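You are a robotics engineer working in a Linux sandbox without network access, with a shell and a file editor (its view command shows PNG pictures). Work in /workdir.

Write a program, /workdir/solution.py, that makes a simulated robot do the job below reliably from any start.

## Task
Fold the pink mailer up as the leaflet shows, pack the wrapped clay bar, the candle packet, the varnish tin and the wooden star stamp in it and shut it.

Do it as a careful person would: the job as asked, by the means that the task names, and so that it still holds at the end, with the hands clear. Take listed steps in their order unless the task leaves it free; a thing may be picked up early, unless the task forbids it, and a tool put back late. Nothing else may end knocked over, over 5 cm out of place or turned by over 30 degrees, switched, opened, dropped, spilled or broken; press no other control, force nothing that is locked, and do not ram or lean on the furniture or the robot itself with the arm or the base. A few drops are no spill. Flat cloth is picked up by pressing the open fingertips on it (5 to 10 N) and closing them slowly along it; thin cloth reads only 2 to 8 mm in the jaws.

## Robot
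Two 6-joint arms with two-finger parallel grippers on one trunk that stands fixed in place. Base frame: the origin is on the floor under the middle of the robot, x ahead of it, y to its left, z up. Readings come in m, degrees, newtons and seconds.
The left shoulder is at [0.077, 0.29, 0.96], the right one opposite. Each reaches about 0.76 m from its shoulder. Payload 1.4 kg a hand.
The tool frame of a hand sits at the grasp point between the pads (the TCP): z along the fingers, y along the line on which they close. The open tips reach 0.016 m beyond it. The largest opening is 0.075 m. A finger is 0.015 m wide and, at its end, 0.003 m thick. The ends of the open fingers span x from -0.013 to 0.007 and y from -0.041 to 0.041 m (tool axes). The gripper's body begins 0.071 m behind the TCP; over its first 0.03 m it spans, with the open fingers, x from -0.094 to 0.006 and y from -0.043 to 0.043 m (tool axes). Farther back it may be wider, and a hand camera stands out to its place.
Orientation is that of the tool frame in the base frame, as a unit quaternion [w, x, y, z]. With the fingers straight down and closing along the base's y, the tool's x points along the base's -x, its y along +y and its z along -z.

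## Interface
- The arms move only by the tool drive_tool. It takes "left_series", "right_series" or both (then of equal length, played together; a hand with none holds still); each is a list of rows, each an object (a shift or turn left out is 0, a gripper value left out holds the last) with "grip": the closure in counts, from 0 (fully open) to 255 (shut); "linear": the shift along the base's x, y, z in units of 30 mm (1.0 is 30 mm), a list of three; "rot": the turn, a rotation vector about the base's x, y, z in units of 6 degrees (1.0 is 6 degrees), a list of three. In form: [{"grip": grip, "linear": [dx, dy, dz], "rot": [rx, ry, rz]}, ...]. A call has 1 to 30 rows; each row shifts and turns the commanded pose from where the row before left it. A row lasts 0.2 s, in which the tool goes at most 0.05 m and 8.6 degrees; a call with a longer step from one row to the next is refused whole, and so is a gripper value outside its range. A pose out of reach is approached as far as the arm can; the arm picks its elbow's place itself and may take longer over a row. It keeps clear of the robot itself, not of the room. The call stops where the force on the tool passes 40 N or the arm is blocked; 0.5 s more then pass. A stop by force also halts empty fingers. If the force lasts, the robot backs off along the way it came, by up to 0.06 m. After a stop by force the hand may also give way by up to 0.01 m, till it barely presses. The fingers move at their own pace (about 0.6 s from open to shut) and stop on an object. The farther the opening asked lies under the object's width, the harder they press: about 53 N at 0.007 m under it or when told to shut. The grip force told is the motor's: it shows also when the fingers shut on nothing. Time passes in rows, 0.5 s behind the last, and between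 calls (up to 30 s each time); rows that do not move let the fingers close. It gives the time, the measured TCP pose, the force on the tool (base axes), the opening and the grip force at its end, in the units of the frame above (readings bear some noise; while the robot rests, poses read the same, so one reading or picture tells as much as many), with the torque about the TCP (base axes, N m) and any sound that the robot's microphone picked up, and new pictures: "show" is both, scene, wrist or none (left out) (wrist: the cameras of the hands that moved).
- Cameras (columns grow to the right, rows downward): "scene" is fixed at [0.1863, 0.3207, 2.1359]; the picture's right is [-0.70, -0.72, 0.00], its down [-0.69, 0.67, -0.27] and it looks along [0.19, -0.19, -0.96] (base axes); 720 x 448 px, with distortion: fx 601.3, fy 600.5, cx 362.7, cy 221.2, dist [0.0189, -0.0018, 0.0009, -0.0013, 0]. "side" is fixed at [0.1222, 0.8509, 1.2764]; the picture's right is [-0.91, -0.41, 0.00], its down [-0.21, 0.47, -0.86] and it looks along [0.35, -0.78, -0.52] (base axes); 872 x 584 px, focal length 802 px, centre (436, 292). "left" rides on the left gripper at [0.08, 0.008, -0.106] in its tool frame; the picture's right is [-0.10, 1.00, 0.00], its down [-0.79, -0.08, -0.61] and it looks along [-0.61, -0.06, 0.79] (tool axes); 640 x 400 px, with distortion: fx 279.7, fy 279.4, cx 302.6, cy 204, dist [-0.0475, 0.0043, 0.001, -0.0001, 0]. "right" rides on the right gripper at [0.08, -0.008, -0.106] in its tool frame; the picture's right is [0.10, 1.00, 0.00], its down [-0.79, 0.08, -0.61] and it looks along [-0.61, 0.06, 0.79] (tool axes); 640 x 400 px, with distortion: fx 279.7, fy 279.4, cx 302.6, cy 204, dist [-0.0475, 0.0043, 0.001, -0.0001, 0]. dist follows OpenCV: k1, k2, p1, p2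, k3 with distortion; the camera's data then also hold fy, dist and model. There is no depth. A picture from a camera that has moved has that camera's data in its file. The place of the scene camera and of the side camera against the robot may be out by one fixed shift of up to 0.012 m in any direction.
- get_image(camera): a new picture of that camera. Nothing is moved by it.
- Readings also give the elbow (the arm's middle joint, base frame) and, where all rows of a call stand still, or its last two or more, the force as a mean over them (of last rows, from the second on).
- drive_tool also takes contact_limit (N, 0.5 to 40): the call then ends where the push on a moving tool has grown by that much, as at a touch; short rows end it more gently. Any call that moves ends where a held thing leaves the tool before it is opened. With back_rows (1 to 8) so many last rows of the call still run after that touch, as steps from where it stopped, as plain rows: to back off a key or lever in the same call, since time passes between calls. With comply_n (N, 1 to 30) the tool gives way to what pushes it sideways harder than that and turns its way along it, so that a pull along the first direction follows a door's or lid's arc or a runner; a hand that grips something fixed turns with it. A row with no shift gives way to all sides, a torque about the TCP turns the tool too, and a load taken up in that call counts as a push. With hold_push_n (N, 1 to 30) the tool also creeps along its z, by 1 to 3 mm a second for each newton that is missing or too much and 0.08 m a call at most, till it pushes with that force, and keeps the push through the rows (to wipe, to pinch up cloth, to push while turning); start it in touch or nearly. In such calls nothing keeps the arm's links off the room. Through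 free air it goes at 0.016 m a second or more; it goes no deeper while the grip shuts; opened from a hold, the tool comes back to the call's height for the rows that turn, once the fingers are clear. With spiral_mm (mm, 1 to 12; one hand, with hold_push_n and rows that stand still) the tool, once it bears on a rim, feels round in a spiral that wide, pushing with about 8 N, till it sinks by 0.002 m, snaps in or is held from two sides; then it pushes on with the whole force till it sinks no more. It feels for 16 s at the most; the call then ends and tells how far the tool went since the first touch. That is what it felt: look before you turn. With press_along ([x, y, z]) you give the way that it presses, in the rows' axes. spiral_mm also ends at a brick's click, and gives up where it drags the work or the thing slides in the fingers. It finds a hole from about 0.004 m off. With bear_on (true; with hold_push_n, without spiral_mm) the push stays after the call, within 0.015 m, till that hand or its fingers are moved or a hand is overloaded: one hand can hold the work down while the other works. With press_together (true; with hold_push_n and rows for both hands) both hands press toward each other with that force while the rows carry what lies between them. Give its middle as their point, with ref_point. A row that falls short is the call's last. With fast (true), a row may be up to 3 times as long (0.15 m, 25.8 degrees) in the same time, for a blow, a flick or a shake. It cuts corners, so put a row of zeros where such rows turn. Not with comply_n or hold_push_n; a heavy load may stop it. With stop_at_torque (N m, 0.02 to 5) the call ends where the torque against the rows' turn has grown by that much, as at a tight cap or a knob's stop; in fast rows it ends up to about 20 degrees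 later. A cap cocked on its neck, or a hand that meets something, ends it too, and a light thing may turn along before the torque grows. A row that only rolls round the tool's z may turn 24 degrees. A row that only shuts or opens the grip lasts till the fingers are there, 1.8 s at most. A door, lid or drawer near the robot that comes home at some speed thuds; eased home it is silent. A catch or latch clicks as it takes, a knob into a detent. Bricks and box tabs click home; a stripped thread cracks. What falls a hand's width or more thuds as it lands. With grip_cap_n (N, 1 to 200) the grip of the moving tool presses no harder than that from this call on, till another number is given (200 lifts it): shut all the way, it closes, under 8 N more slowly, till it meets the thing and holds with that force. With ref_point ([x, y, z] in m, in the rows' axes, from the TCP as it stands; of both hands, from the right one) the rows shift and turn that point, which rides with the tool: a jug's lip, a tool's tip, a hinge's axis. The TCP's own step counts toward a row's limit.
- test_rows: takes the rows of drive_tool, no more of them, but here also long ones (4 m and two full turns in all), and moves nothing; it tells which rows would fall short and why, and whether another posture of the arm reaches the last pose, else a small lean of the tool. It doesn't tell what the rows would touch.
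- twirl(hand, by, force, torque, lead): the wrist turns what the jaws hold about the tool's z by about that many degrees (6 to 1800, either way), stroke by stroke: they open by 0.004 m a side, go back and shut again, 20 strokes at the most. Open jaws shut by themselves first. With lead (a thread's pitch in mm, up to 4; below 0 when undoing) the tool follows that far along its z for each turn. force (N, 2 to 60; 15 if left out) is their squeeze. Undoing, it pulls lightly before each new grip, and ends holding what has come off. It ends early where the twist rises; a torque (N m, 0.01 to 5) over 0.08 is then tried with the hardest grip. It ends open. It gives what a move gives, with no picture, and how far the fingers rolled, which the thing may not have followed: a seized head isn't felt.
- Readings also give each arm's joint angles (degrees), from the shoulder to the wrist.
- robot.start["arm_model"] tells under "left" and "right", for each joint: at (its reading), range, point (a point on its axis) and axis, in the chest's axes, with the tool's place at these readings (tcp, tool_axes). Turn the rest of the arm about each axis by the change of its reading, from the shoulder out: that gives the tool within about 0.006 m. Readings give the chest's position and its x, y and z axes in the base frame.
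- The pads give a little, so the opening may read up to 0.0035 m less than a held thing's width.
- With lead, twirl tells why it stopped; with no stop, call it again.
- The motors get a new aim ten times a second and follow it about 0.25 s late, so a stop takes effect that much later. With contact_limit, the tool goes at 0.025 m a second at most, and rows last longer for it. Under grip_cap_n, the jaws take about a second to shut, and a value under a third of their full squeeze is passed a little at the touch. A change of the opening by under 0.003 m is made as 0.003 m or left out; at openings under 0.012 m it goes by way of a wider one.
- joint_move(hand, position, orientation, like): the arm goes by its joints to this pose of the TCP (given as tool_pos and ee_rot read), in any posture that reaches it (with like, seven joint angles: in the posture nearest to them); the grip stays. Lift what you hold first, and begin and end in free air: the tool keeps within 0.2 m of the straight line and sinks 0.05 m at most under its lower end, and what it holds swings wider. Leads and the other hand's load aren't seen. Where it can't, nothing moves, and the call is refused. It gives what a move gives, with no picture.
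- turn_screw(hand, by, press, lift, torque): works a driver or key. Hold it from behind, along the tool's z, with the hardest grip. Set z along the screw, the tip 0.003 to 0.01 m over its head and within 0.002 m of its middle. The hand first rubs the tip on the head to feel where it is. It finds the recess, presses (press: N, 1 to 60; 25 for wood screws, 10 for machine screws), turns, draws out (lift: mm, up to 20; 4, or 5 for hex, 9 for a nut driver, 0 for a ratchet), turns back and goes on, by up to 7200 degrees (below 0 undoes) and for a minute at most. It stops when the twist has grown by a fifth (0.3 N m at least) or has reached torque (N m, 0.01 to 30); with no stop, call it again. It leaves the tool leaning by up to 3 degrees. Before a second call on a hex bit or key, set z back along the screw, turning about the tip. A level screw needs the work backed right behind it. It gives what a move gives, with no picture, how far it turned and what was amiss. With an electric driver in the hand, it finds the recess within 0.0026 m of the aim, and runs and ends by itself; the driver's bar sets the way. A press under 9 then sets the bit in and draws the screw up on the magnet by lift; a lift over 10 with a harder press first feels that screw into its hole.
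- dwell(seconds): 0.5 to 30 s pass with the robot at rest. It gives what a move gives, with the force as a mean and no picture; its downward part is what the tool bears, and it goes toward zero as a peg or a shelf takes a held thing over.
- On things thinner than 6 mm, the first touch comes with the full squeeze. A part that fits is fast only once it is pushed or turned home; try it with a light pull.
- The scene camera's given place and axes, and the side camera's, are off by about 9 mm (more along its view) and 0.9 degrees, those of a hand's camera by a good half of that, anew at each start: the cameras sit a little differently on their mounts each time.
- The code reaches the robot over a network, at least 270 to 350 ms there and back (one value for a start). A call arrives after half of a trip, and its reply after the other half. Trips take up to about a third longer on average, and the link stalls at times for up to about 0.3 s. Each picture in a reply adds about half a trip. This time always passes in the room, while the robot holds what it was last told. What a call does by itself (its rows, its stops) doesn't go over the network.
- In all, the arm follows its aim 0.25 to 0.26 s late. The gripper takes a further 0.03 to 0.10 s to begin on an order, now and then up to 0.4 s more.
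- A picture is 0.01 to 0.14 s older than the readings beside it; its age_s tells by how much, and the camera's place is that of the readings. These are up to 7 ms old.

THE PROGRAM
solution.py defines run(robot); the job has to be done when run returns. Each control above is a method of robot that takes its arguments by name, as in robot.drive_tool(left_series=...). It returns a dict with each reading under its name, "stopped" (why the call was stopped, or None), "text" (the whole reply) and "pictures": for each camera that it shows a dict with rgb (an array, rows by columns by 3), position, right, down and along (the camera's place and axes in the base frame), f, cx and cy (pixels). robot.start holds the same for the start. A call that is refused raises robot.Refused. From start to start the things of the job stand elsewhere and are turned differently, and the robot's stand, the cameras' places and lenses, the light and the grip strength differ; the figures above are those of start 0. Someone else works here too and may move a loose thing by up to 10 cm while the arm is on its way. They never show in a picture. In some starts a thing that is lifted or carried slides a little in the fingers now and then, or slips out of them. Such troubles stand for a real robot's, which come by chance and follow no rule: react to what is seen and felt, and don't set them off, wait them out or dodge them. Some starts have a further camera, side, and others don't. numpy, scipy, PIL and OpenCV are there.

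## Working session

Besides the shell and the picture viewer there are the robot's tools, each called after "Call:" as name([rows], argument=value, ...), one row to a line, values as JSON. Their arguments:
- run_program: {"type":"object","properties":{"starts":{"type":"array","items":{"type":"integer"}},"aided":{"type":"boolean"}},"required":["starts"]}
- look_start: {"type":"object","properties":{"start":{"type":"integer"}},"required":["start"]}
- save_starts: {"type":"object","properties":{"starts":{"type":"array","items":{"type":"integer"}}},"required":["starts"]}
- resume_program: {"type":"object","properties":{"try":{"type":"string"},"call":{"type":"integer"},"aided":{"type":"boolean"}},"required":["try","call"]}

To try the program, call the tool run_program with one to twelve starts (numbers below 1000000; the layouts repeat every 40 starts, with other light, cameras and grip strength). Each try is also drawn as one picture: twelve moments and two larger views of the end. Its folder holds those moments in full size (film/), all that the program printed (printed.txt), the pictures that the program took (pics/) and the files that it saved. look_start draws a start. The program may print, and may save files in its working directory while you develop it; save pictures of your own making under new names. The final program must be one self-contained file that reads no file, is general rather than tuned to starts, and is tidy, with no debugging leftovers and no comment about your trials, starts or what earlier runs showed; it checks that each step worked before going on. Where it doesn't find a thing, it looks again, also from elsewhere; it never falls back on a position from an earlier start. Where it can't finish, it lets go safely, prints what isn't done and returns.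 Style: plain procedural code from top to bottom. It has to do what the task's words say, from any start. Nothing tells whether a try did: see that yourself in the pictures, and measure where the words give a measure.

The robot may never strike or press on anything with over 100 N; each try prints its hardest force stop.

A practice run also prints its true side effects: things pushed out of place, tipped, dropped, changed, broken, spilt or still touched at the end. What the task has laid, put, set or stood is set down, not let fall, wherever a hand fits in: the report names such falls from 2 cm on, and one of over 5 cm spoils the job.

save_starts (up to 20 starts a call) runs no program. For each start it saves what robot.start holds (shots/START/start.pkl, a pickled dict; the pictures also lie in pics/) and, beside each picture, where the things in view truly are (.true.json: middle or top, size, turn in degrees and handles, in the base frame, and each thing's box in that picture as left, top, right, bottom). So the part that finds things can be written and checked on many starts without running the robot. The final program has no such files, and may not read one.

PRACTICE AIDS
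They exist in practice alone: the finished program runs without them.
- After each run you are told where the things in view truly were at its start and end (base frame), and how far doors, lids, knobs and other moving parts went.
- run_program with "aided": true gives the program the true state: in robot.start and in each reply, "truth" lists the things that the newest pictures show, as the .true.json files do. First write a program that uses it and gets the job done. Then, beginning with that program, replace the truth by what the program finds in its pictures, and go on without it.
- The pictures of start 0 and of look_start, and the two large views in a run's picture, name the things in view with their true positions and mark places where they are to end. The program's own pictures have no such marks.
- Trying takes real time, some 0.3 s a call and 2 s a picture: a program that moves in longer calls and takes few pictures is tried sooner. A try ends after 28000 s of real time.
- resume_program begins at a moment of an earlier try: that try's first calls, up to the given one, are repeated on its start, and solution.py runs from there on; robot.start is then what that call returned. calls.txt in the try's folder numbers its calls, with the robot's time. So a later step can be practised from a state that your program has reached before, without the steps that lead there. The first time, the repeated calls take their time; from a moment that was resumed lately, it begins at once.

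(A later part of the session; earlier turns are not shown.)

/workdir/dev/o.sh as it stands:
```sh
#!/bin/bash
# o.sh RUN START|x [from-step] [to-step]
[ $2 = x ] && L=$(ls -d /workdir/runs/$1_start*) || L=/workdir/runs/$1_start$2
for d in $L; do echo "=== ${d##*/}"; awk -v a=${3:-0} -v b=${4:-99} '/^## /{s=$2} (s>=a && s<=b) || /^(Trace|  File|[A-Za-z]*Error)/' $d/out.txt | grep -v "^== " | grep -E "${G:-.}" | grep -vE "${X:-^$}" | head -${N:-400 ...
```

```bash
cd /workdir; cat src/e_lid.py; cat src/c_things.py
```

```text
# ---------------------------------------------------------------- the lid

UPRIGHT = 5.0       # the lid's lean while its wings are folded


def lid_lean():
    return fold("back") + fold("lid") - 90


def on_lid(lid, x, way, ahead=0.0):
    """A point so far along the lid from its hinge, and so far ahead of its inner face."""
    radial, onward = ray(along(0, 1, 0), 90 + lid)
    return at(x, 57.5, 60.5) + way * radial + ahead * onward


def by_tuck(lid, tuck, torque=0.0, own=0.0, press=0.0, width=0.0, x=-40.0, reach=20.0, **manner):
    """A waypoint for the jaws on the tuck flap; torque and own are what the lid's crease and its own take."""
    back = along(0, 1, 0)
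    radial, onward = ray(back, 90 + lid)
    rod, force = reach * ray(back, 90 + lid + tuck)[0], (torque - own) / 109.5 * onward - press * radial
    return to(on_lid(lid, x, 109.5) + rod, leaning(back, -lid - tuck, 55, along(1, 0, 0)), width,
              np.r_[force, np.cross(force, rod) + own * np.cross(back, UP)], **manner)


def bend_tuck(hand):
    """Pinch the tuck flap on the lid that leans back, bend it well past square and raise the lid with it."""
    lid, tuck = lid_lean(), fold("tuck")
    if tuck < 35:
        drive(hand, [to(on_lid(lid, -190, 150), by_tuck(lid, 52)["axes"], OPEN, free=True),
                     to(on_lid(lid, -110, 135)), to(on_lid(lid, -40, 130))], step=15)
    else:
        drive(hand, [by_tuck(lid, tuck, width=40, x=-190, reach=32, free=True), by_tuck(lid, tuck, width=40, reach=32)], step=15)
    pinch(hand, "tuck flap", by_tuck(lid - 2, 54, -100, 150) if tuck < 35 else to(width=0))
    if tuck < 60:
        drive(hand, [by_tuck(-41, 91, -105, 205, 4), by_tuck(-44, 126, -125, 280, 4)], step=12, swing=5, rest=1)
        rep('tuck', hand, other(hand), pic='scene')
        drive(hand, by_tuck(-18, 82, 50, 50, 5, reach=28), step=12, swing=5)
    drive(hand, by_tuck(UPRIGHT, 68, 170, 0, 5, reach=34), step=12, swing=5, rest=1)
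    rep('lid', hand, other(hand), pic='scene')
    S["folds"].update(lid=90 + UPRIGHT - fold("back"), tuck=68.0)


def leave_tuck(hand):
    tip = tip_now(hand)[0]
    drive(hand, to(), rest=1)
    drive(hand, to(width=30), rest=2)
    drive(hand, [to(tip + along(-70, 0, 0)), to(tip + along(-150, 15, 15), by_tuck(UPRIGHT, 20)["axes"])])


def by_wing(beyond, ahead, width=70.0, push=(0, 0), **manner):
    """A waypoint for the leading finger's pad, so far beyond the wing's crease and so far ahead of the lid."""
    out, back, lid = along(-1, 0, 0), along(0, 1, 0), lid_lean()
    return to(on_lid(lid, -82 - beyond, 55, ahead - width / 2), leaning(back, -lid, 64, -out), width,
              push[0] * out + push[1] * ray(back, 90 + lid)[1], **manner)


def fold_wing(hand):
    """Push the left wing round with one finger and squeeze it against the lid, which the hand then holds."""
    drive(hand, [by_wing(100, -22, 20, free=True), by_wing(35, -22, 20)])
    more = np.zeros(3)
    for angle, width in ((8, 32), (30, 50), (52, 64), (75, 70), (98, 68), (118, 58), (135, 36)):
        c, s = np.cos(np.radians(angle)), np.sin(np.radians(angle))
        more = strive(hand, by_wing(35 * c + 2 * s, 35 * s - 3 * c - 1, width, crease_torque(angle, 90) / 35 * np.array([-s, c])), more)
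        rep('wing', hand)
    drive(hand, by_wing(-21, 3, 0), rest=3)
    rep('crimp', hand, other(hand), pic='scene')
    insist(3 < opening(hand) < 10, "the " + hand + " wing has slipped off the finger")
    drive(hand, to(push=np.r_[-6 * UP, 150 * np.cross(along(0, 1, 0), UP)]), rest=1)
    S["folds"][hand + " wing"] = 100.0


def leave_wing(hand):
    drive(hand, to())
    drive(hand, [by_wing(-21, 20, 36), by_wing(-6, 36, 56), by_wing(25, 36, 56), by_wing(100, 30, 56)], step=12)


def fold_lid_flaps():
    """The tuck flap comes first, as the folded wings would stop it; one hand always holds the lid for the other."""
    hand, helper = work_with("right")
    hold_at_station(helper, 89)
    inspect(hand, "lid", "tuck")
    bend_tuck(hand)
    follow_hold()
    release(15)
    inspect(helper, "lid")
    work_with(helper)
    fold_wing(helper)
    work_with(hand)
    leave_tuck(hand)
    square_to(helper, along(0, 1, 0), on_lid(lid_lean(), 0, 55, 1.5))
    take_hold(helper)
    rep('left tuck', hand, helper, pic='scene')
    fold_wing(hand)
    leave_wing(hand)
    work_with(helper)
    follow_hold()
    shift_box(station(190) + [-5, 0, 17], helper)
    rep('shifted', hand, helper, pic='scene')
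    leave_wing(helper)
    S["folds"]["lid"] = -4.0
    stand_aside(helper)
    inspect(hand, "lid", "tuck", "left wing", "right wing")
    insist(fold("tuck") > 50 and min(fold("left wing"), fold("right wing")) > 75, "the lid's flaps have not stayed folded")


def prop(hand):
    """Stand one fingertip on the table behind the box, with the other against its back wall."""
    axes = leaning(along(0, 1, 0), 21, 45, along(1, 0, 0))
    part, foot = CORNER + [0, np.sign(axes[:, 1] @ along(0, 1, 0)) * 35, 0], at(0, 124, 0)
    drive(hand, [touch(foot + along(-130, 10, 70), axes, part=part, width=66, free=True),
                 touch(foot + along(0, 20, 10), axes, part=part, width=66), touch(foot + 6 * UP, axes, part=part, width=66, step=5),
                 touch(foot, axes, -UP, part, 66, step=2.5), touch(foot, axes, -15 * UP, part, 66)], rest=1)
    rep('prop', hand, pic='scene')


def over_corner(lid, tuck, reach, spare=0.0, load=(0, 0)):
    """A waypoint with one fingertip so far down the tuck flap, and the other on the lid or so far off it."""
    back = along(0, 1, 0)
    onward, (flap, inward) = ray(back, 90 + lid)[1], ray(back, 90 + lid + tuck)
    corner = on_lid(lid, 0, 109.5)
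    axes = leaning(back, np.interp(lid + tuck, [56, 84, 126, 160, 184], [-22, -7, -2, -12, -33]), 36, along(1, 0, 0))
    across = axes[:, 1] * np.sign(axes[:, 1] @ back)
    front = corner + reach * flap - 2 * inward
    width = min(OPEN, (front - corner + 2 * onward) @ onward / -(across @ onward) + spare)
    return touch(front + across * width / 2, axes, load[0] * onward + load[1] * inward, width=width)


# The lid's lean, the tuck flap's angle, the gap behind the rear finger, and the forces on lid and flap.
CLOSING = [(8, 76, 20, 0, 1.5), (20, 84, 14, 0, 2), (34, 92, 8, 0, 3), (42, 102, 2, 0.5, 4), (48, 112, 0, 1.5, 5),
           (55, 113, 0, 2.5, 5.5), (62, 113, 0, 3.5, 5.5), (68, 113, 0, 4, 5.5)] + 3 * [(71, 113, 0, 4, 5.5)]


def guide_tuck_in(hand):
    """Bring the lid down with the tuck flap held back, till its end is inside the front wall; then press on the lid alone.

    A lid that is already half down gives way easily, so the finger then takes the flap near its end."""
    first, box, more = lid_lean(), S["box"], np.zeros(3)
    slack = np.clip((first - 5) / 35, 0, 1)
    start = over_corner(first, fold("tuck"), 23 + 19 * slack, 24)
    drive(hand, [to(start["tip"] + 40 * UP, start["axes"], start["width"], free=True), dict(start, step=8)])
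    for lid, tuck, spare, down, inward in CLOSING:
        # The box gives way till it bears on the prop.
        S["box"] = box + np.interp(lid, [34, 48], [0, 6.5]) * along(0, 1, 0)
        reach, early = np.interp(lid, [0, 34], [23, 31]), slack * np.interp(lid, [42, 62], [1, 0])
        way = over_corner(max(lid, first + 0.15 * (tuck - 70)), tuck, reach + early * (42 - reach), spare + 8 * early, (down - early, inward))
        more = strive(hand, way, more) * (lid > 30)
        rep(f'close {lid, tuck} {more}', hand, pic='scene')
        if lid > 70 and astray(hand)[2] < 3:
            break
    tip, axes = tip_now(hand)
    rear = np.sign(axes[:, 1] @ along(0, 1, 0)) * np.array([0, 0.5, 0])
    spot, width = tip + axes @ (CORNER + opening(hand) * rear), opening(hand)
    way = np.linalg.norm((spot - on_lid(0, 0, 0)) @ np.c_[along(0, 1, 0), UP])

    def pressing(lid, lean, wider, force):
        return touch(spot + on_lid(lid, 0, way) - on_lid(71, 0, way), leaning(along(0, 1, 0), lean, 36, along(1, 0, 0)),
                     -force * UP, CORNER + (width + wider) * rear, width + wider)
    for stage in ((71, -33, 0, 5.5), (71, -27, 4, 5.5), (72, -20, 9, 5.5), (75, -12, 14, 6), (82, -4, 20, 8), (90, 0, 24, 12)):
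        drive(hand, pressing(*stage), step=4, swing=4, rest=1)
        rep(f'press {stage}', hand, pic='scene')
    let_go(hand)
    rep('pressed', hand, pic='scene')


def press_lid(hand):
    axes = leaning(along(0, 1, 0), 0, 25, along(1, 0, 0))
    drive(hand, [touch(on_lid(90, 0, 96, -60), axes), touch(on_lid(90, 0, 96, -22), axes),
                 touch(on_lid(90, 0, 96, -2), axes, -4 * UP, step=3), touch(on_lid(90, 0, 96, 0), axes, -14 * UP)], rest=2)
    rep('home', hand, pic='scene')
    let_go(hand)


def shut_lid():
    if fold("lid") < 60:
        work_with("left")
        prop("left")
        work_with("right")
        guide_tuck_in("right")
        press_lid("right")
        let_go("left")
    else:
        work_with("right")
        drive("right", touch(on_lid(90, 0, 96, -80), leaning(along(0, 1, 0), 0, 25, along(1, 0, 0)), free=True))
        press_lid("right")
    S["folds"].update({"lid": 90.0, "tuck": 92.0})
    stand_aside("left")
    inspect("right", "lid", stances=LOW_VIEWS)
    insist(lid_lean() > 82, "the lid has not stayed shut")


# ---------------------------------------------------------------- carrying the things

CARRY = 34.0        # just high enough to pass over the others
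# Where each thing lies in the mailer, clear of the lid's wings, and the hand's pitch that fits between the walls there.
PACKED = {"clay bar": (-27, 24, 23), "candle packet": (-27, -25, 17), "varnish tin": (39, 24, 23), "star stamp": (39, -25, 17)}


def in_mailer(points):
    return (np.asarray(points)[..., :2] - S["box"][:2]) @ about_z(S["box"][2])[:2, :2]


def floor_under(item):
    return CARD * (np.abs(in_mailer(item)) < [90, 56]).all()


def is_packed(name):
    return (np.abs(in_mailer(placed(S["items"][name], flat(item_outline(name)))) - [0, 4]) < [69, 55]).all()


def look_for(name, views=None):
    """Find a thing in the pictures at hand, or else with the hands' cameras, wherever it has got to."""
    near = S["items"].get(name, S["box"])
    targets = [placed(near, [0, 0, 0])] + [np.array([x, y, TABLE]) for x in (380, 600) for y in (330, -330)]
    searches = [overviews("left" if target[1] > 0 else "right", target) for target in targets]
    if name in S["items"] and floor_under(near):
        nearer_first = HANDS if near[1] > S["box"][1] else HANDS[::-1]
        searches[:0] = [overviews(hand, placed(S["box"], [0, 0, 0]), INSIDE_VIEWS) for hand in nearer_first]
    for view in chained(views or [look("scene")], *searches):
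        item = find_item(view, name, near, 560)
        if item is not None:
            S["items"][name] = item
            return
    raise Setback("the " + name + " is not in sight")


def span_of(name, item, heading):
    """How wide a thing is between the pads of a hand with this heading."""
    outline = item_outline(name) @ about_z(item[2] - heading)[:2, :2].T
    rim = np.linspace(outline, np.roll(outline, 1, 0), 40).reshape(-1, 2)
    return np.ptp(rim[np.abs(rim[:, 0]) < 8, 1])


def around_item(name, item, heading, pitch, lift=0.0, back=0.0):
    """A waypoint with the open jaws on either side of a thing, or so far above and back from there."""
    axes, slant = attitude(heading, pitch), np.sin(np.radians(pitch))
    tip = placed([*item[:2], heading], [5 * slant, 0, floor_under(item) + 7 + 4 * abs(slant) + lift])
    return to(tip - back * axes[:, 2], axes, min(span_of(name, item, heading) + (14 if floor_under(item) else 28), OPEN), free=back > 0)


def grips(name, item, for_packing):
    """The ways to take a thing, best first, each as hand, heading and pitch."""
    oblong, options = ITEMS[name][0] > ITEMS[name][1], []
    turns = range(0, 360, 15) if name == "varnish tin" else (90, 270) if for_packing and oblong else range(0, 360, 90)
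    skews, pitches = ([0], [PACKED[name][2]]) if for_packing else ([0, -20, 20, -40, 40], [20, 5, 35, -12, 44, 52, -28])
    for hand, quarter, skew, pitch in product(HANDS, turns, skews, pitches):
        heading, way = item[2] + quarter + skew, item[:2] - S[hand]["point"][0][:2]
        off = abs(wrap(heading - bearing(way)))
        if off < 112 and np.linalg.norm(way) < 720 and (span := span_of(name, item, heading)) < 64:
            options.append((off / 60 + abs(pitch - 20) / 25 + abs(skew) / 10 + (span > 50)
                            + abs(item[1] - 300 * SIDE[hand]) / 100, hand, heading, pitch))
    around = {hand: surroundings(hand, name) for hand in HANDS}
    for _, hand, heading, pitch in sorted(options):
        if all(is_free(hand, around_item(name, item, heading, pitch, *off), around[hand], -4 if floor_under(item) else 3)
               for off in ((0, 0), (CARRY, 0), (35, 45))):
            yield hand, heading, pitch


def pick_up(name, plan):
    """Look closely at a thing and grip it as the plan says; gives the hand and what the plan gave."""
    for _ in range(4):
        hand, heading, pitch, goal = plan(name)
        expected = S["items"][name]
        item = find_item(glance(hand, around_item(name, expected, heading, pitch, 35, 45)), name, expected, 130, floor_under(expected))
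        item = note('item', name, hand, item)
        if item is None:
            stand_aside(hand)
            look_for(name)
            continue
        S["items"][name] = item
        alike = {"varnish tin": 1e-6, "star stamp": 90}.get(name, 180)
        twist = (item[2] - expected[2] + alike / 2) % alike - alike / 2
        if np.linalg.norm(item[:2] - expected[:2]) < 20 and abs(twist) < 15:
            break
    else:
        raise Setback("the " + name + " is not where it was seen")
    way, span = around_item(name, item, heading + twist, pitch), span_of(name, item, heading + twist)
    drive(hand, to(way["tip"] + 22 * UP, way["axes"], way["width"]), step=12, rest=1)
    drive(hand, to(way["tip"] - 0.7 * astray(hand) * [1, 1, 0]), step=6, rest=2)
    rep('down', hand)
    insist(astray(hand)[2] < 7, "a finger has landed on the " + name)
    drive(hand, to(width=min(span + 8, OPEN)), rest=1)
    drive(hand, to(width=0), rest=7, grip_cap_n=15)
    rep('grip', hand)
    insist(opening(hand) > ITEMS[name][1] - 6, "the jaws have missed the " + name)
    from_item = (tip_now(hand)[0] - placed(item, [0, 0, floor_under(item)])) @ about_z(heading + twist)
    S["load"] = (name, from_item * [1, 0, 1], pitch, wrap(item[2] - heading - twist), opening(hand))
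    return hand, goal


def bearing_load(goal, lift, **manner):
    """A waypoint with the gripped thing so far above a place, given with the hand's heading."""
    _, from_item, pitch, _, _ = S["load"]
    return to(placed(goal, from_item + lift * UP), attitude(goal[2], pitch), **manner)


def carry(hand, way, lift=CARRY):
    name, _, _, _, width = S["load"]
    drive(hand, [to(tip_meant(hand)[0] + lift * UP, step=12)] + way, step=22, rest=1)
    rep('carried', hand)
    insist(opening(hand) > width - 12, "the " + name + " has slipped out of the jaws")


def set_down(hand, goal):
    name, _, _, twist, width = S["load"]
    aim = goal - np.r_[0.7 * astray(hand)[:2], 0]
    drive(hand, [bearing_load(aim, floor_under(goal) + 6, step=6), bearing_load(aim, floor_under(goal) - 1, push=-2 * UP, step=3)], rest=2)
    rep('set', hand)
    drive(hand, to(), rest=1)
    drive(hand, to(width=min(width + 11, OPEN)), rest=3, grip_cap_n=200)
    S["load"] = None
    drive(hand, to(tip_meant(hand)[0] + 85 * UP), step=12)
    S["items"][name] = goal + [0, 0, twist]


def plan_parking(name):
    """A grip on a thing, and a bare place out of the way to which it can be carried and taken again from."""
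    item = S["items"][name]
    spots = places((S["bare"] > 62) & (S["out of the way"] > 48))
    spots = spots[(spots % 20 == [10, 0]).all(1)]
    for neighbour in set(S["items"]) - {name}:
        spots = spots[np.linalg.norm(spots - S["items"][neighbour][:2], axis=1) > 100]
    for hand, heading, pitch in islice(grips(name, item, False), 12):
        shoulder, around = S[hand]["point"][0][:2], surroundings(hand, name)
        best = np.array([np.clip(340 + 3 * pitch, S["edge"] + 60, 480), 380 * SIDE[hand]])
        for spot in sorted(spots, key=lambda p: np.linalg.norm(p - best) + 0.3 * np.linalg.norm(p - item[:2]))[:120:3]:
            for swing in wrap(bearing(spot - shoulder) - heading) + np.array([45, -45, 0]):
                change = np.r_[spot - item[:2], swing]
                stages = (around_item(name, item + k * change, heading + k * swing, pitch, lift)
                          for k, lift in [(1, 0), (1, 85)] + [(k, CARRY) for k in np.arange(0.1, 1, 0.1)])
                if abs(swing) < 170 and all(is_free(hand, way, around, 3) for way in stages) and any(grips(name, item + change, True)):
                    return hand, heading, pitch, np.r_[spot, heading + swing]
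    raise Setback("there is no way to move the " + name)


def park(name):
    hand, goal = pick_up(name, plan_parking)
    carry(hand, [bearing_load(goal, CARRY), bearing_load(goal, 16, step=8)])
    set_down(hand, goal)
    look_for(name, [look(hand)])
    note('item', name, hand, S["items"][name])


def plan_packing(name):
    grip = next(grips(name, S["items"][name], True), None)
    insist(grip, "the " + name + " cannot be gripped as it lies")
    return *grip, np.r_[placed(S["box"], [*PACKED[name][:2], 0])[:2], S["box"][2] + 90]


def put_in(name):
    """Carry a thing low to the side of the box, over its wall and to its place; see that the box is still there."""
    hand, goal = pick_up(name, plan_packing)
    gate = [np.r_[placed(S["box"], [-SIDE[hand] * x, -10, 0])[:2], goal[2]] for x in (215, 145)]
    if floor_under(S["items"][name]):
        carry(hand, [bearing_load(goal, 30, step=10)])
    else:
        carry(hand, [bearing_load(gate[0], CARRY + 4)])
        check_unmoved()
        carry(hand, [bearing_load(gate[1], 80), bearing_load(goal, 80), bearing_load(goal, 30, step=10)], 0)
    set_down(hand, goal)
```

```bash
cd /workdir; G="light|Setback|firm|pinch ears|back [0-9]" W=170 dev/o.sh 093 x 9 10
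```

```text
=== 093_start100
[403] light g51.3 |r [89 17 27] e[-1 0 1] F[0 2 -3] w0.5 | 
[405] light g52.7 |r [89 17 28] e[-2 1 2] F[0 2 -3] w0.5 | 
[407] light g52.1 |r [89 18 28] e[-1 1 2] F[0 1 -2] w0.5 | 
[409] light g51.6 |r [89 18 28] e[-2 2 2] F[0 1 -2] w0.5 | 
[411] light g51.8 |r [89 18 28] e[-2 2 2] F[0 1 -2] w0.5 | 
Setback: the right grip does not ease
 at lock_side:1982>hold_by_ears:1968>clamp_ears:1887>grip_lightly:1876
[446] light g40.5 |r [89 16 27] e[-3 0 0] F[0 3 -4] w0.0 | 
[448] light g40.6 |r [91 16 26] e[-2 0 0] F[0 2 -3] w0.0 | 
[450] light g40.6 |r [91 16 26] e[-2 1 0] F[0 2 -3] w0.0 | 
[452] light g40.7 |r [91 17 27] e[-1 2 1] F[0 1 -2] w0.0 | 
[454] light g39.9 |r [92 16 26] e[-1 2 0] F[0 1 -2] w0.0 | 
Setback: the right grip does not ease
 at lock_side:1982>hold_by_ears:1968>clamp_ears:1887>grip_lightly:1876
[489] light g40.3 |r [90 16 26] e[-1 0 0] F[0 1 -1] w0.0 | 
[491] light g40.2 |r [90 16 26] e[-1 1 0] F[0 1 -1] w0.0 | 
[493] light g40.2 |r [90 16 25] e[-1 1 0] F[0 1 -1] w0.0 | 
[495] light g40.0 |r [90 17 25] e[-2 1 0] F[0 0 -1] w0.0 | 
[497] light g39.8 |r [90 17 25] e[-2 2 0] F[0 0 -1] w0.0 | 
Setback: the right grip does not ease
 at lock_side:1982>hold_by_ears:1968>clamp_ears:1887>grip_lightly:1876
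[535] light g51.9 |r [89 17 27] e[-3 1 2] F[-1 4 -5] w0.3 | 
[537] light g51.8 |r [89 17 27] e[-3 1 2] F[-1 4 -5] w0.3 | 
[539] light g52.0 |r [89 17 27] e[-3 1 2] F[-1 4 -4] w0.3 | 
[541] light g52.3 |r [89 17 27] e[-3 2 2] F[0 3 -4] w0.3 | 
[543] light g51.9 |r [89 17 27] e[-3 2 2] F[0 3 -4] w0.3 | 
Setback: the right grip does not ease
 at lock_side:1982>hold_by_ears:1968>clamp_ears:1887>grip_lightly:1876
=== 093_start103
[325] light g14.2 |l [-91 15 26] e[0 -1 -1] F[0 1 -2] w2.4 | 
[329] firm 5 g55.6 |l [-90 5 7] e[0 -1 3] F[0 2 -16] w2.0 | dM[1 0 1] F=88 LFE=91 LBE=91 LO=43 RFE=92 RBE=82 RO=40
[336] back 83.6 | 
[351] light g12.4 |r [89 4 24] e[-2 4 6] F[0 0 -1] w9.2 | 
[392] light g36.2 |l [-89 3 24] e[2 4 6] F[0 1 -2] w8.8 | 
[394] light g36.3 |l [-89 3 24] e[2 4 6] F[0 0 -2] w8.8 | 
[396] light g36.7 |l [-89 3 24] e[2 4 6] F[0 0 -2] w8.8 | 
[398] light g36.5 |l [-89 3 24] e[2 4 6] F[0 0 -1] w8.8 | 
[400] light g36.5 |l [-89 3 24] e[2 5 6] F[0 0 -1] w8.8 | 
Setback: the left grip does not ease
 at lock_side:1997>squeeze_home:1930>grip_lightly:1876
[436] light g12.4 |l [-90 -7 12] e[1 -7 -6] F[-1 0 3] w8.8 | 
=== 093_start104
[326] light g54.0 |l [-89 16 26] e[0 -1 -2] F[0 1 0] w0.7 | 
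[328] light g54.2 |l [-89 16 26] e[1 -1 -2] F[0 0 0] w0.7 | 
[330] light g54.3 |l [-89 16 26] e[1 -1 -2] F[0 0 0] w0.7 | 
[332] light g54.4 |l [-89 16 26] e[1 -1 -2] F[0 0 0] w0.7 | 
[334] light g53.8 |l [-89 16 26] e[1 0 -2] F[0 0 0] w0.7 | 
Setback: the left grip does not ease
 at lock_side:1982>hold_by_ears:1968>clamp_ears:1887>grip_lightly:1876
[370] light g13.9 |l [-90 17 29] e[-1 1 1] F[0 -1 1] w2.7 | 
[374] firm 5 g53.8 |l [-91 8 6] e[-1 1 2] F[1 2 -17] w2.1 | dM[-1 5 -1] F=90 B=90 LFE=90 LBE=90 LO=40 RFE=92 RBE=86 RO=40
[381] back 87.3 | 
[396] light g12.7 |r [89 2 27] e[-2 2 10] F[-1 2 -4] w9.1 | 
[440] light g11.6 |l [-88 3 16] e[3 3 -2] F[0 0 1] w9.0 | 
=== 093_start105
[304] light g13.7 |l [-90 16 27] e[0 0 0] F[0 1 -2] w2.6 | 
[308] firm 5 g54.1 |l [-89 6 7] e[1 -1 3] F[0 2 -16] w2.0 | dM[0 1 0] F=86 LFE=91 LBE=91 LO=42 RFE=92 RBE=84 RO=40
[315] back 86.5 | 
[332] light g11.6 |r [90 2 17] e[0 2 -1] F[0 0 1] w9.0 | 
[374] light g12.2 |l [-90 -2 13] e[1 -1 -5] F[0 -1 3] w9.0 | 
=== 093_start106
[328] light g58.0 |r [90 15 27] e[-1 -2 -1] F[-1 3 -3] w0.5 | 
[330] light g58.6 |r [90 15 27] e[-1 -1 -1] F[0 2 -3] w0.5 | 
[332] light g58.0 |r [90 15 27] e[-1 -1 -1] F[0 2 -3] w0.5 | 
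[334] light g58.0 |r [90 15 27] e[-1 -1 0] F[0 2 -3] w0.5 | 
[336] light g57.5 |r [90 15 27] e[-1 -1 0] F[0 2 -3] w0.5 | 
Setback: the right grip does not ease
 at lock_side:1982>hold_by_ears:1968>clamp_ears:1887>grip_lightly:1876
[372] light g54.9 |r [89 15 26] e[-2 0 -1] F[0 2 -3] w0.0 | 
[374] light g44.1 |r [89 18 27] e[-3 2 1] F[0 1 -2] w0.0 | 
[376] light g45.0 |r [90 17 26] e[-2 2 0] F[0 1 -2] w0.0 | 
[378] light g44.4 |r [90 17 26] e[-2 2 0] F[0 1 -2] w0.0 | 
[380] light g44.3 |r [90 16 25] e[-2 1 0] F[0 1 -2] w0.0 | 
Setback: the right grip does not ease
 at lock_side:1982>hold_by_ears:1968>clamp_ears:1887>grip_lightly:1876
[414] light g43.8 |r [89 17 28] e[-2 0 0] F[0 2 -2] w0.0 | 
[416] light g44.0 |r [89 17 28] e[-2 1 0] F[0 1 -2] w0.0 | 
[418] light g44.4 |r [89 18 28] e[-2 1 0] F[0 1 -1] w0.0 | 
[420] light g44.0 |r [89 17 28] e[-2 1 0] F[0 0 -1] w0.0 | 
[422] light g43.7 |r [89 17 28] e[-2 1 -1] F[0 0 -1] w0.0 | 
Setback: the right grip does not ease
 at lock_side:1982>hold_by_ears:1968>clamp_ears:1887>grip_lightly:1876
[460] light g58.0 |r [88 16 26] e[-3 -1 -1] F[0 2 -3] w0.5 | 
[462] light g57.8 |r [88 16 26] e[-3 0 -1] F[0 2 -3] w0.5 | 
[464] light g57.6 |r [88 16 26] e[-3 0 -1] F[0 1 -2] w0.5 | 
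[466] light g58.0 |r [88 16 26] e[-3 1 0] F[0 1 -2] w0.5 | 
[468] light g58.1 |r [88 17 26] e[-3 1 0] F[0 1 -2] w0.5 | 
Setback: the right grip does not ease
 at lock_side:1982>hold_by_ears:1968>clamp_ears:1887>grip_lightly:1876
[502] light g45.0 |r [89 16 28] e[-2 0 -1] F[0 2 -3] w0.0 | 
[504] light g44.5 |r [89 15 27] e[-2 0 -2] F[0 2 -2] w0.0 | 
[506] light g44.2 |r [89 16 27] e[-2 0 -1] F[0 1 -2] w0.0 | 
[508] light g44.3 |r [89 16 27] e[-2 0 -1] F[0 1 -2] w0.0 | 
[510] light g44.3 |r [90 16 27] e[-2 1 -1] F[0 0 -1] w0.0 | 
Setback: the right grip does not ease
 at lock_side:1982>hold_by_ears:1968>clamp_ears:1887>grip_lightly:1876
=== 093_start108
[318] light g13.0 |l [-91 14 25] e[-1 -3 -4] F[0 1 -2] w2.6 | 
[322] firm 5 g53.0 |l [-93 6 8] e[-3 -1 4] F[1 1 -16] w2.3 | dM[2 -1 0] F=88 LFE=91 LBE=91 LO=42 RFE=92 RBE=80 RO=39
[329] back 84.1 | 
Setback: a move was cut short: stopped in row 4 (left hand): the force on the tool passed its limit at 40 N 
[372] light g13.5 |l [-90 16 17] e[0 2 0] F[0 -2 3] w2.6 | 
[378] firm 12 g53.4 |l [-92 12 8] e[-1 5 4] F[1 0 -15] w2.0 | dM[0 0 0] F=89 LFE=90 LBE=90 LO=33 RFE=90 RO=90 RT=78 RI=101
[396] light g11.5 |r [91 -7 11] e[0 -7 -7] F[1 0 3] w9.2 | 
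[406] light g11.4 |r [91 -5 14] e[0 -5 -4] F[0 0 1] w9.2 | 
[447] light g11.5 |l [-89 2 25] e[2 3 7] F[1 1 -3] w9.2 | 
=== 093_start110
[345] light g13.4 |r [89 17 27] e[-2 1 -3] F[0 2 -3] w2.6 | 
[349] firm 5 g52.4 |r [89 5 5] e[-1 -1 1] F[0 2 -16] w2.1 | dM[1 -1 0] F=88 LFE=87 LBE=85 LO=39 RFE=91 RBE=91 RO=44
[356] back 87.6 | 
[371] light g13.3 |l [-88 5 24] e[2 6 7] F[1 0 -1] w9.1 | 
[413] light g10.8 |r [90 4 23] e[-1 4 5] F[0 1 -2] w9.1 | 
=== 093_start111
[343] light g12.7 |r [89 16 27] e[-1 -1 0] F[-1 4 -6] w2.6 | 
[348] firm 8 g51.9 |r [91 5 6] e[0 -2 2] F[-1 3 -19] w2.3 | dM[0 -2 0] F=88 LFE=89 LBE=82 LO=38 RFE=92 RBE=92 RO=42
[355] back 85.5 | 
[370] light g11.0 |l [-89 4 18] e[1 4 0] F[0 0 -1] w9.0 | 
Setback: a move was cut short: stopped in row 10 (left hand): the force on the tool passed its limit at 40 N 
[402] light g13.3 |r [89 17 17] e[-1 2 1] F[0 -1 1] w2.6 | 
Setback: a move was cut short: stopped in row 2 (right hand): the arm was blocked
[441] light g13.2 |r [87 17 17] e[-2 1 1] F[0 -1 1] w2.6 | 
[449] firm 20 g51.6 |r [87 11 6] e[-3 4 2] F[0 -1 -14] w2.0 | dM[2 1 -1] F=89 LFE=90 LO=90 LT=83 LI=96 RFE=90 RBE=90 RO=32
[467] light g10.6 |l [-91 -5 12] e[0 -5 -6] F[0 0 2] w9.3 | 
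[477] light g10.9 |l [-91 -5 14] e[-1 -5 -4] F[0 0 1] w9.3 | 
[517] light g11.0 |r [88 4 23] e[-3 4 5] F[0 0 -2] w9.3 | 
=== 093_start112
[303] light g14.3 |l [-92 12 24] e[-2 -5 -2] F[1 3 -2] w1.7 | 
Setback: the jaws have missed the ears
[339] light g44.4 |l [-90 16 27] e[0 -1 -1] F[1 2 -3] w0.0 | 
[341] light g44.6 |l [-91 15 26] e[0 -1 -1] F[1 2 -2] w0.0 | 
[343] light g44.6 |l [-90 15 26] e[0 -1 -1] F[0 2 -2] w0.0 | 
[345] light g44.8 |l [-90 15 26] e[0 0 -1] F[0 1 -2] w0.0 | 
[347] light g45.0 |l [-90 15 25] e[1 -1 -2] F[0 2 -3] w0.0 | 
Setback: the left grip does not ease
 at lock_side:1982>hold_by_ears:1968>clamp_ears:1887>grip_lightly:1876
[381] light g43.9 |l [-90 16 26] e[0 0 -1] F[1 1 -2] w0.0 | 
[383] light g44.3 |l [-89 16 26] e[1 0 -1] F[0 1 -2] w0.0 | 
[385] light g44.7 |l [-89 16 25] e[2 1 -1] F[0 1 -2] w0.0 | 
[387] light g44.3 |l [-89 17 25] e[2 1 -1] F[0 1 -1] w0.0 | 
[389] light g44.9 |l [-90 17 25] e[2 1 -1] F[0 0 -1] w0.0 | 
Setback: the left grip does not ease
 at lock_side:1982>hold_by_ears:1968>clamp_ears:1887>grip_lightly:1876
[427] light g58.1 |l [-89 15 26] e[2 -1 -1] F[0 2 -3] w0.3 | 
[429] light g57.7 |l [-90 15 25] e[2 -1 -2] F[0 2 -2] w0.3 | 
[431] light g57.7 |l [-89 15 26] e[2 0 -1] F[0 2 -3] w0.3 | 
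[433] light g57.7 |l [-89 16 26] e[2 0 -1] F[0 2 -3] w0.3 | 
[435] light g57.9 |l [-89 16 26] e[3 0 -1] F[0 2 -3] w0.3 | 
Setback: the left grip does not ease
 at lock_side:1982>hold_by_ears:1968>clamp_ears:1887>grip_lightly:1876
[470] light g44.4 |l [-91 16 27] e[-1 -1 -2] F[0 0 0] w0.0 | 
[472] light g44.4 |l [-91 16 26] e[-1 -1 -3] F[0 0 0] w0.0 | 
[474] light g44.3 |l [-91 16 26] e[-1 -1 -2] F[0 0 0] w0.0 | 
[476] light g44.6 |l [-90 16 26] e[0 0 -2] F[0 0 0] w0.0 | 
[478] light g44.8 |l [-91 16 26] e[0 0 -2] F[0 0 0] w0.0 | 
Setback: the left grip does not ease
 at lock_side:1982>hold_by_ears:1968>clamp_ears:1887>grip_lightly:1876
=== 093_start113
[346] light g13.8 |r [90 16 27] e[-1 0 2] F[0 3 -5] w2.5 | 
[353] firm 16 g55.4 |r [91 5 8] e[0 -2 4] F[0 3 -19] w2.2 | dM[0 -2 0] F=88 LFE=93 LBE=83 LO=38 RFE=92 RBE=91 RO=43
[360] back 86.9 | 
[375] light g11.8 |l [-89 3 23] e[2 4 5] F[0 0 -1] w9.2 | 
[414] light g11.8 |r [88 2 27] e[-3 2 9] F[0 1 -3] w9.2 | 
=== 093_start114
=== 093_start99
```

```bash
cd /workdir; for s in 100 104 106 112; do N=22 X="light|   at" W=230 dev/o.sh 093 $s 8 9; done
```

```text
=== 093_start100
## 8 fold_ears right
[355] unmoved 205 [2.8 0.1 0 ]
[357] pinch front wall |l [-48 -57 26] e[2 2 1] F[0 1 -3] w2.2 | 
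[362] inspect v21 err[-0.7 -0.2 0.7] || [428.2 -2.2 -90 ] F=81 B=51 LFE=93 LBE=76 LO=41 RFE=-6
[366] ear |r [54 -48 31] e[-4 -6 1] F[-1 -2 -3] w0.0 | dM[0 -1 1] F=81 LFE=93 LBE=76 LO=41 RFE=172
[372] ear |r [61 59 34] e[3 3 1] F[-5 6 -7] w0.0 | dM[0 -1 1] F=81 B=46 LFE=93 LO=41 RFE=94 RBE=145
[377] nudge |r [80 68 30] e[4 3 0] F[-3 -3 -1] w0.0 | dM[0 -1 0] t1 F=82 B=92 LFE=93 LBE=88 LO=37 RFE=94 RBE=77
[384] raised |r [92 -1 93] e[-1 -1 1] F[-4 1 -1] w0.0 |l [-53 -59 21] e[-2 -4 -4] F[0 0 -12] w2.2 | dM[4 -4 0] F=81 LFE=93 LBE=76 LO=37 RFE=94 RBE=87 RO=86 RT=6 RI=5
[391] inspect v22 err[-1.2 1.3 0.2] || [431.3 1.8 -89 ] F=81 B=63 LFE=93 LBE=76 LO=37 RFE=94
## 9 lock_side left
[397] inspect v23 err[-0.8 1.6 0.1] || [431.3 1.8 -89 ] F=87 B=63 LFE=93 LBE=76 LO=37 RFE=94
Setback: the right grip does not ease
[412] setback |l [-49 -58 22] e[0 0 -4] F[-1 -1 -9] w2.2 |r [89 18 28] e[-2 2 2] F[0 1 -2] w0.5 | dM[-1 -1 0] F=88 B=63 LFE=93 LO=37 RFE=92 RBE=76 RO=42
[426] inspect v24 err[-4.6 0.2 0.5] F+6 || [430.3 1.8 -89 ] F=78 B=63 LID=-26 LFE=93 LBE=76 LO=37 RFE=92
[429] unmoved -1014 [-1.7 2 0 ]
[431] pinch front wall |l [-49 -55 27] e[1 2 2] F[-1 -1 1] w2.2 | 
[436] inspect v25 err[-0.9 -0.1 0.4] || [427.3 1.9 -89 ] F=88 B=62 LFE=92 LBE=76 LO=37 RFE=92
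[439] nudge |r [78 73 38] e[2 9 8] F[-3 -3 -2] w0.0 | dM[-3 8 4] t3 F=92 B=66 LFE=92 LBE=76 LO=37 RBE=66 RO=46
Setback: the right grip does not ease
[455] setback |l [-52 -60 23] e[-2 -5 -2] F[0 0 -12] w2.2 |r [92 16 26] e[-1 2 0] F[0 1 -2] w0.0 | dM[0 5 2] F=90 B=66 LFE=92 LO=37 RFE=90 RBE=65 RO=42
[469] inspect v26 err[-1.1 1.6 0.3] || [421.2 -2 -91 ] F=78 B=64 LID=-27 LFE=92 LBE=76 LO=37 RFE=91
[472] unmoved 229 [-2.1 -1.6 0 ]
=== 093_start104
## 8 fold_ears left
[272] unmoved -343 [-1.6 -5.1 0 ]
[274] pinch front wall |r [51 -58 25] e[1 1 0] F[0 -1 0] w2.1 | 
[283] inspect v12 err[1.6 0 -0.7] || [389.4 0.2 -88.5] F=80 B=54 LFE=-3 RFE=92 RBE=85 RO=41
[287] ear |l [-56 -50 30] e[2 -8 0] F[2 -2 -3] w0.0 | dM[-1 2 0] F=80 LFE=172 RFE=92 RBE=85 RO=41
[293] ear |l [-58 63 37] e[0 8 4] F[6 7 -10] w0.0 | dM[-1 2 0] F=80 B=47 LFE=92 LBE=151 RFE=92 RO=41
[298] nudge |l [-79 67 28] e[-3 2 -2] F[3 -2 -1] w0.0 | dM[-1 2 0] F=80 B=92 LFE=92 LBE=80 RFE=92 RBE=88 RO=41
[305] raised |l [-93 -2 93] e[0 -2 1] F[5 2 -2] w0.0 |r [50 -63 21] e[0 -4 -4] F[1 0 -10] w2.1 | dM[-4 1 0] F=81 LFE=92 LBE=88 LO=85 LT=6 LI=5 RFE=92 RBE=85 RO=41
[310] inspect v13 err[0.2 0.2 -0.5] || [390.5 -3.8 -89.5] F=81 B=69 LFE=92 RFE=92 RBE=85 RO=41
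## 9 lock_side right
[320] inspect v14 err[-0 0.3 -0.1] || [421.4 -2.5 -89.5] F=88 B=68 LFE=92 RFE=92 RBE=85 RO=41
Setback: the left grip does not ease
[335] setback |l [-89 16 26] e[1 0 -2] F[0 0 0] w0.7 |r [47 -58 22] e[0 -3 -4] F[0 0 -12] w2.1 | dM[0 0 0] F=89 B=58 LFE=91 LBE=77 LO=41 RFE=92 RO=41
[349] inspect v15 err[0.6 0.7 -0.3] LBE+13 || [421.4 -2.5 -89.5] F=78 B=58 LID=-30 LFE=91 LBE=70 LO=40 RFE=92
[352] unmoved -372 [1.9 -0.2 0 ]
[354] pinch front wall |r [49 -55 27] e[-2 2 2] F[0 0 0] w2.1 | 
[360] inspect v16 err[0.3 -0.5 -0.3] || [423.4 -2.5 -89.5] F=89 B=59 LFE=91 RFE=92 RBE=85 RO=41
[363] nudge |l [-80 71 36] e[-4 6 6] F[3 -3 -2] w0.0 | dM[2 10 -5] t2 F=92 B=65 LBE=70 LO=45 RFE=92 RBE=85 RO=41
[374] firm 5 g53.8 |l [-91 8 6] e[-1 1 2] F[1 2 -17] w2.1 | dM[-1 5 -1] F=90 B=90 LFE=90 LBE=90 LO=40 RFE=92 RBE=86 RO=40
[381] inspect v17 err[0.4 -1.7 -0.6] F-6 LBE-7 || [419.5 -3.5 -88.5] F=90 B=90 LFE=90 LBE=90 LO=40
[381] back 87.3 | 
[389] over |r [70 -1 37] e[-2 -1 -1] F[1 -1 -1] w46.5 | dM[2 0 -1] LFE=90 LBE=90 LO=40 RFE=92 RBE=90 RO=90 RT=99 RI=24
=== 093_start106
## 8 fold_ears right
[281] unmoved 109 [1.6 -0.5 0 ]
[283] pinch front wall |l [-49 -57 27] e[2 2 2] F[0 1 -5] w2.1 | 
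[290] inspect v14 err[0.1 -0.4 -0.2] || [424.6 -3 -90.3] F=81 B=52 LFE=93 LBE=79 LO=42 RFE=-6
[294] ear |r [54 -50 32] e[-4 -9 2] F[-2 -1 -3] w0.0 | dM[0 0 0] F=81 LFE=93 LBE=79 LO=42 RFE=172
[300] ear |r [60 57 34] e[2 2 0] F[-5 7 -9] w0.0 | dM[0 0 0] F=81 B=47 LFE=93 LO=42 RFE=93 RBE=147
[305] nudge |r [80 65 30] e[4 0 0] F[-3 -2 -1] w0.0 | dM[0 0 0] t1 F=82 B=92 LFE=93 LBE=88 LO=39 RFE=93 RBE=78
[312] raised |r [92 -2 94] e[-1 -2 2] F[-4 2 -1] w0.0 |l [-53 -62 22] e[-1 -4 -3] F[0 0 -11] w2.1 | dM[4 -3 -1] F=81 LFE=93 LBE=79 LO=39 RFE=93 RBE=87 RO=85 RT=6 RI=5
[317] inspect v15 err[-2.1 0.5 -0.4] || [427.7 1 -89.3] F=81 B=66 LFE=93 LBE=79 LO=39 RFE=93
## 9 lock_side left
[322] inspect v16 err[-1 2.3 -0.6] || [427.7 -0 -89.3] F=87 B=66 LFE=93 LBE=79 LO=39 RFE=93
Setback: the right grip does not ease
[337] setback |l [-49 -59 23] e[0 0 -3] F[0 0 -11] w2.1 |r [90 15 27] e[-1 -1 0] F[0 2 -3] w0.5 | dM[-1 -1 -1] F=88 B=66 LFE=93 LO=39 RFE=92 RBE=75 RO=42
[351] inspect v17 err[-2.3 1.3 0.5] || [426.7 -0 -90.3] F=79 B=66 LID=-28 LFE=93 LBE=78 LO=39 RFE=92
[354] unmoved -1148 [-0.4 -3.3 0 ]
[356] pinch front wall |l [-49 -56 27] e[1 1 1] F[0 0 0] w2.1 | 
[362] inspect v18 err[-0.2 0.2 -0.7] || [424.7 0 -89.3] F=89 B=64 LFE=93 LBE=78 LO=39 RFE=92
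[365] nudge |r [79 73 39] e[3 8 9] F[-3 -3 -2] w0.0 | dM[-4 7 4] t3 F=92 B=67 LFE=93 LBE=78 LO=39 RBE=67 RO=47
Setback: the right grip does not ease
[381] setback |l [-52 -61 22] e[-1 -5 -3] F[0 0 -12] w2.1 |r [90 16 25] e[-2 1 0] F[0 1 -2] w0.0 | dM[-2 4 1] F=90 B=67 LFE=93 LO=39 RFE=92 RBE=66 RO=41
[394] inspect v19 err[-2.7 1.2 -0.4] || [420.6 -3 -91.3] F=79 B=66 LID=-28 LFE=93 LBE=78 LO=39 RFE=93
[397] unmoved 19 [0.1 -0.2 0 ]
=== 093_start112
## 8 fold_ears left
[254] unmoved -1008 [-2.7 0.8 0 ]
[256] pinch front wall |r [49 -58 26] e[-1 1 0] F[0 0 -2] w2.2 | 
[261] inspect v11 err[-0.5 3.1 -0 ] RBE+7 || [404.9 2.6 -90.3] F=81 B=54 LFE=-6 RFE=91 RBE=83 RO=43
[265] ear |l [-56 -51 33] e[2 -9 4] F[3 -1 -4] w0.0 | dM[-3 -1 0] F=81 LFE=172 RFE=91 RBE=83 RO=43
[271] ear |l [-62 57 33] e[-4 2 0] F[7 9 -10] w0.0 | dM[-3 -1 0] F=81 B=50 LFE=92 LBE=145 RFE=91 RO=42
[276] nudge |l [-79 63 33] e[-3 -2 3] F[4 -2 -1] w0.0 | dM[-4 -1 0] t2 F=84 B=92 LFE=92 LBE=76 RFE=91 RBE=88 RO=41
[283] raised |l [-93 -3 97] e[0 -2 5] F[5 3 -1] w0.0 |r [54 -60 22] e[0 -3 -3] F[1 0 -11] w2.2 | dM[-4 -3 0] F=80 LFE=92 LBE=87 LO=84 LT=7 LI=6 RFE=91 RBE=82 RO=41
[288] inspect v12 err[-0.6 0.7 0.2] RBE+7 || [406.9 1.7 -90.3] F=80 B=67 LFE=92 RFE=91 RBE=82 RO=41
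## 9 lock_side right
[297] inspect v13 err[-0.8 1.8 0.8] RBE+8 || [423.9 -2.1 -90.3] F=88 B=65 LFE=92 RFE=91 RBE=82 RO=41
Setback: the jaws have missed the ears
[304] setback |l [-92 12 24] e[-2 -5 -2] F[1 3 -2] w1.7 |r [51 -58 22] e[1 -2 -3] F[0 0 -12] w2.2 | dM[-2 -1 1] F=89 LFE=86 LBE=74 LO=40 RFE=90 RBE=82 RO=41
[318] inspect v14 err[-0.8 2.3 0.4] LBE+19 || [422.9 -2.1 -90.3] F=78 B=63 LID=-29 LFE=86 LBE=65 LO=37 RFE=90
[321] unmoved -1138 [-4.1 -2.2 0 ]
[323] pinch front wall |r [48 -55 27] e[-2 2 2] F[0 0 -1] w2.2 | 
[329] inspect v15 err[-0.6 1.7 0.6] RBE+8 || [423.9 -3.1 -90.3] F=88 B=63 LFE=86 RFE=90 RBE=82 RO=41
[332] nudge |l [-79 72 38] e[-3 7 9] F[3 -2 -3] w0.0 | dM[0 8 -3] t3 F=92 B=65 LBE=65 LO=45 RFE=90 RBE=82 RO=41
Setback: the left grip does not ease
[348] setback |l [-90 15 25] e[1 -1 -2] F[0 2 -3] w0.0 |r [51 -61 23] e[2 -5 -2] F[0 0 -13] w2.2 | dM[-2 4 -1] F=90 B=65 LFE=88 LBE=60 LO=39 RFE=90 RO=41
[362] inspect v16 err[-1.5 2 0.1] LBE+24 || [418.9 -3.2 -88.3] F=78 B=65 LID=-29 LFE=89 LBE=60 LO=36 RFE=90
[365] unmoved -288 [0.6 -0.9 0 ]
```

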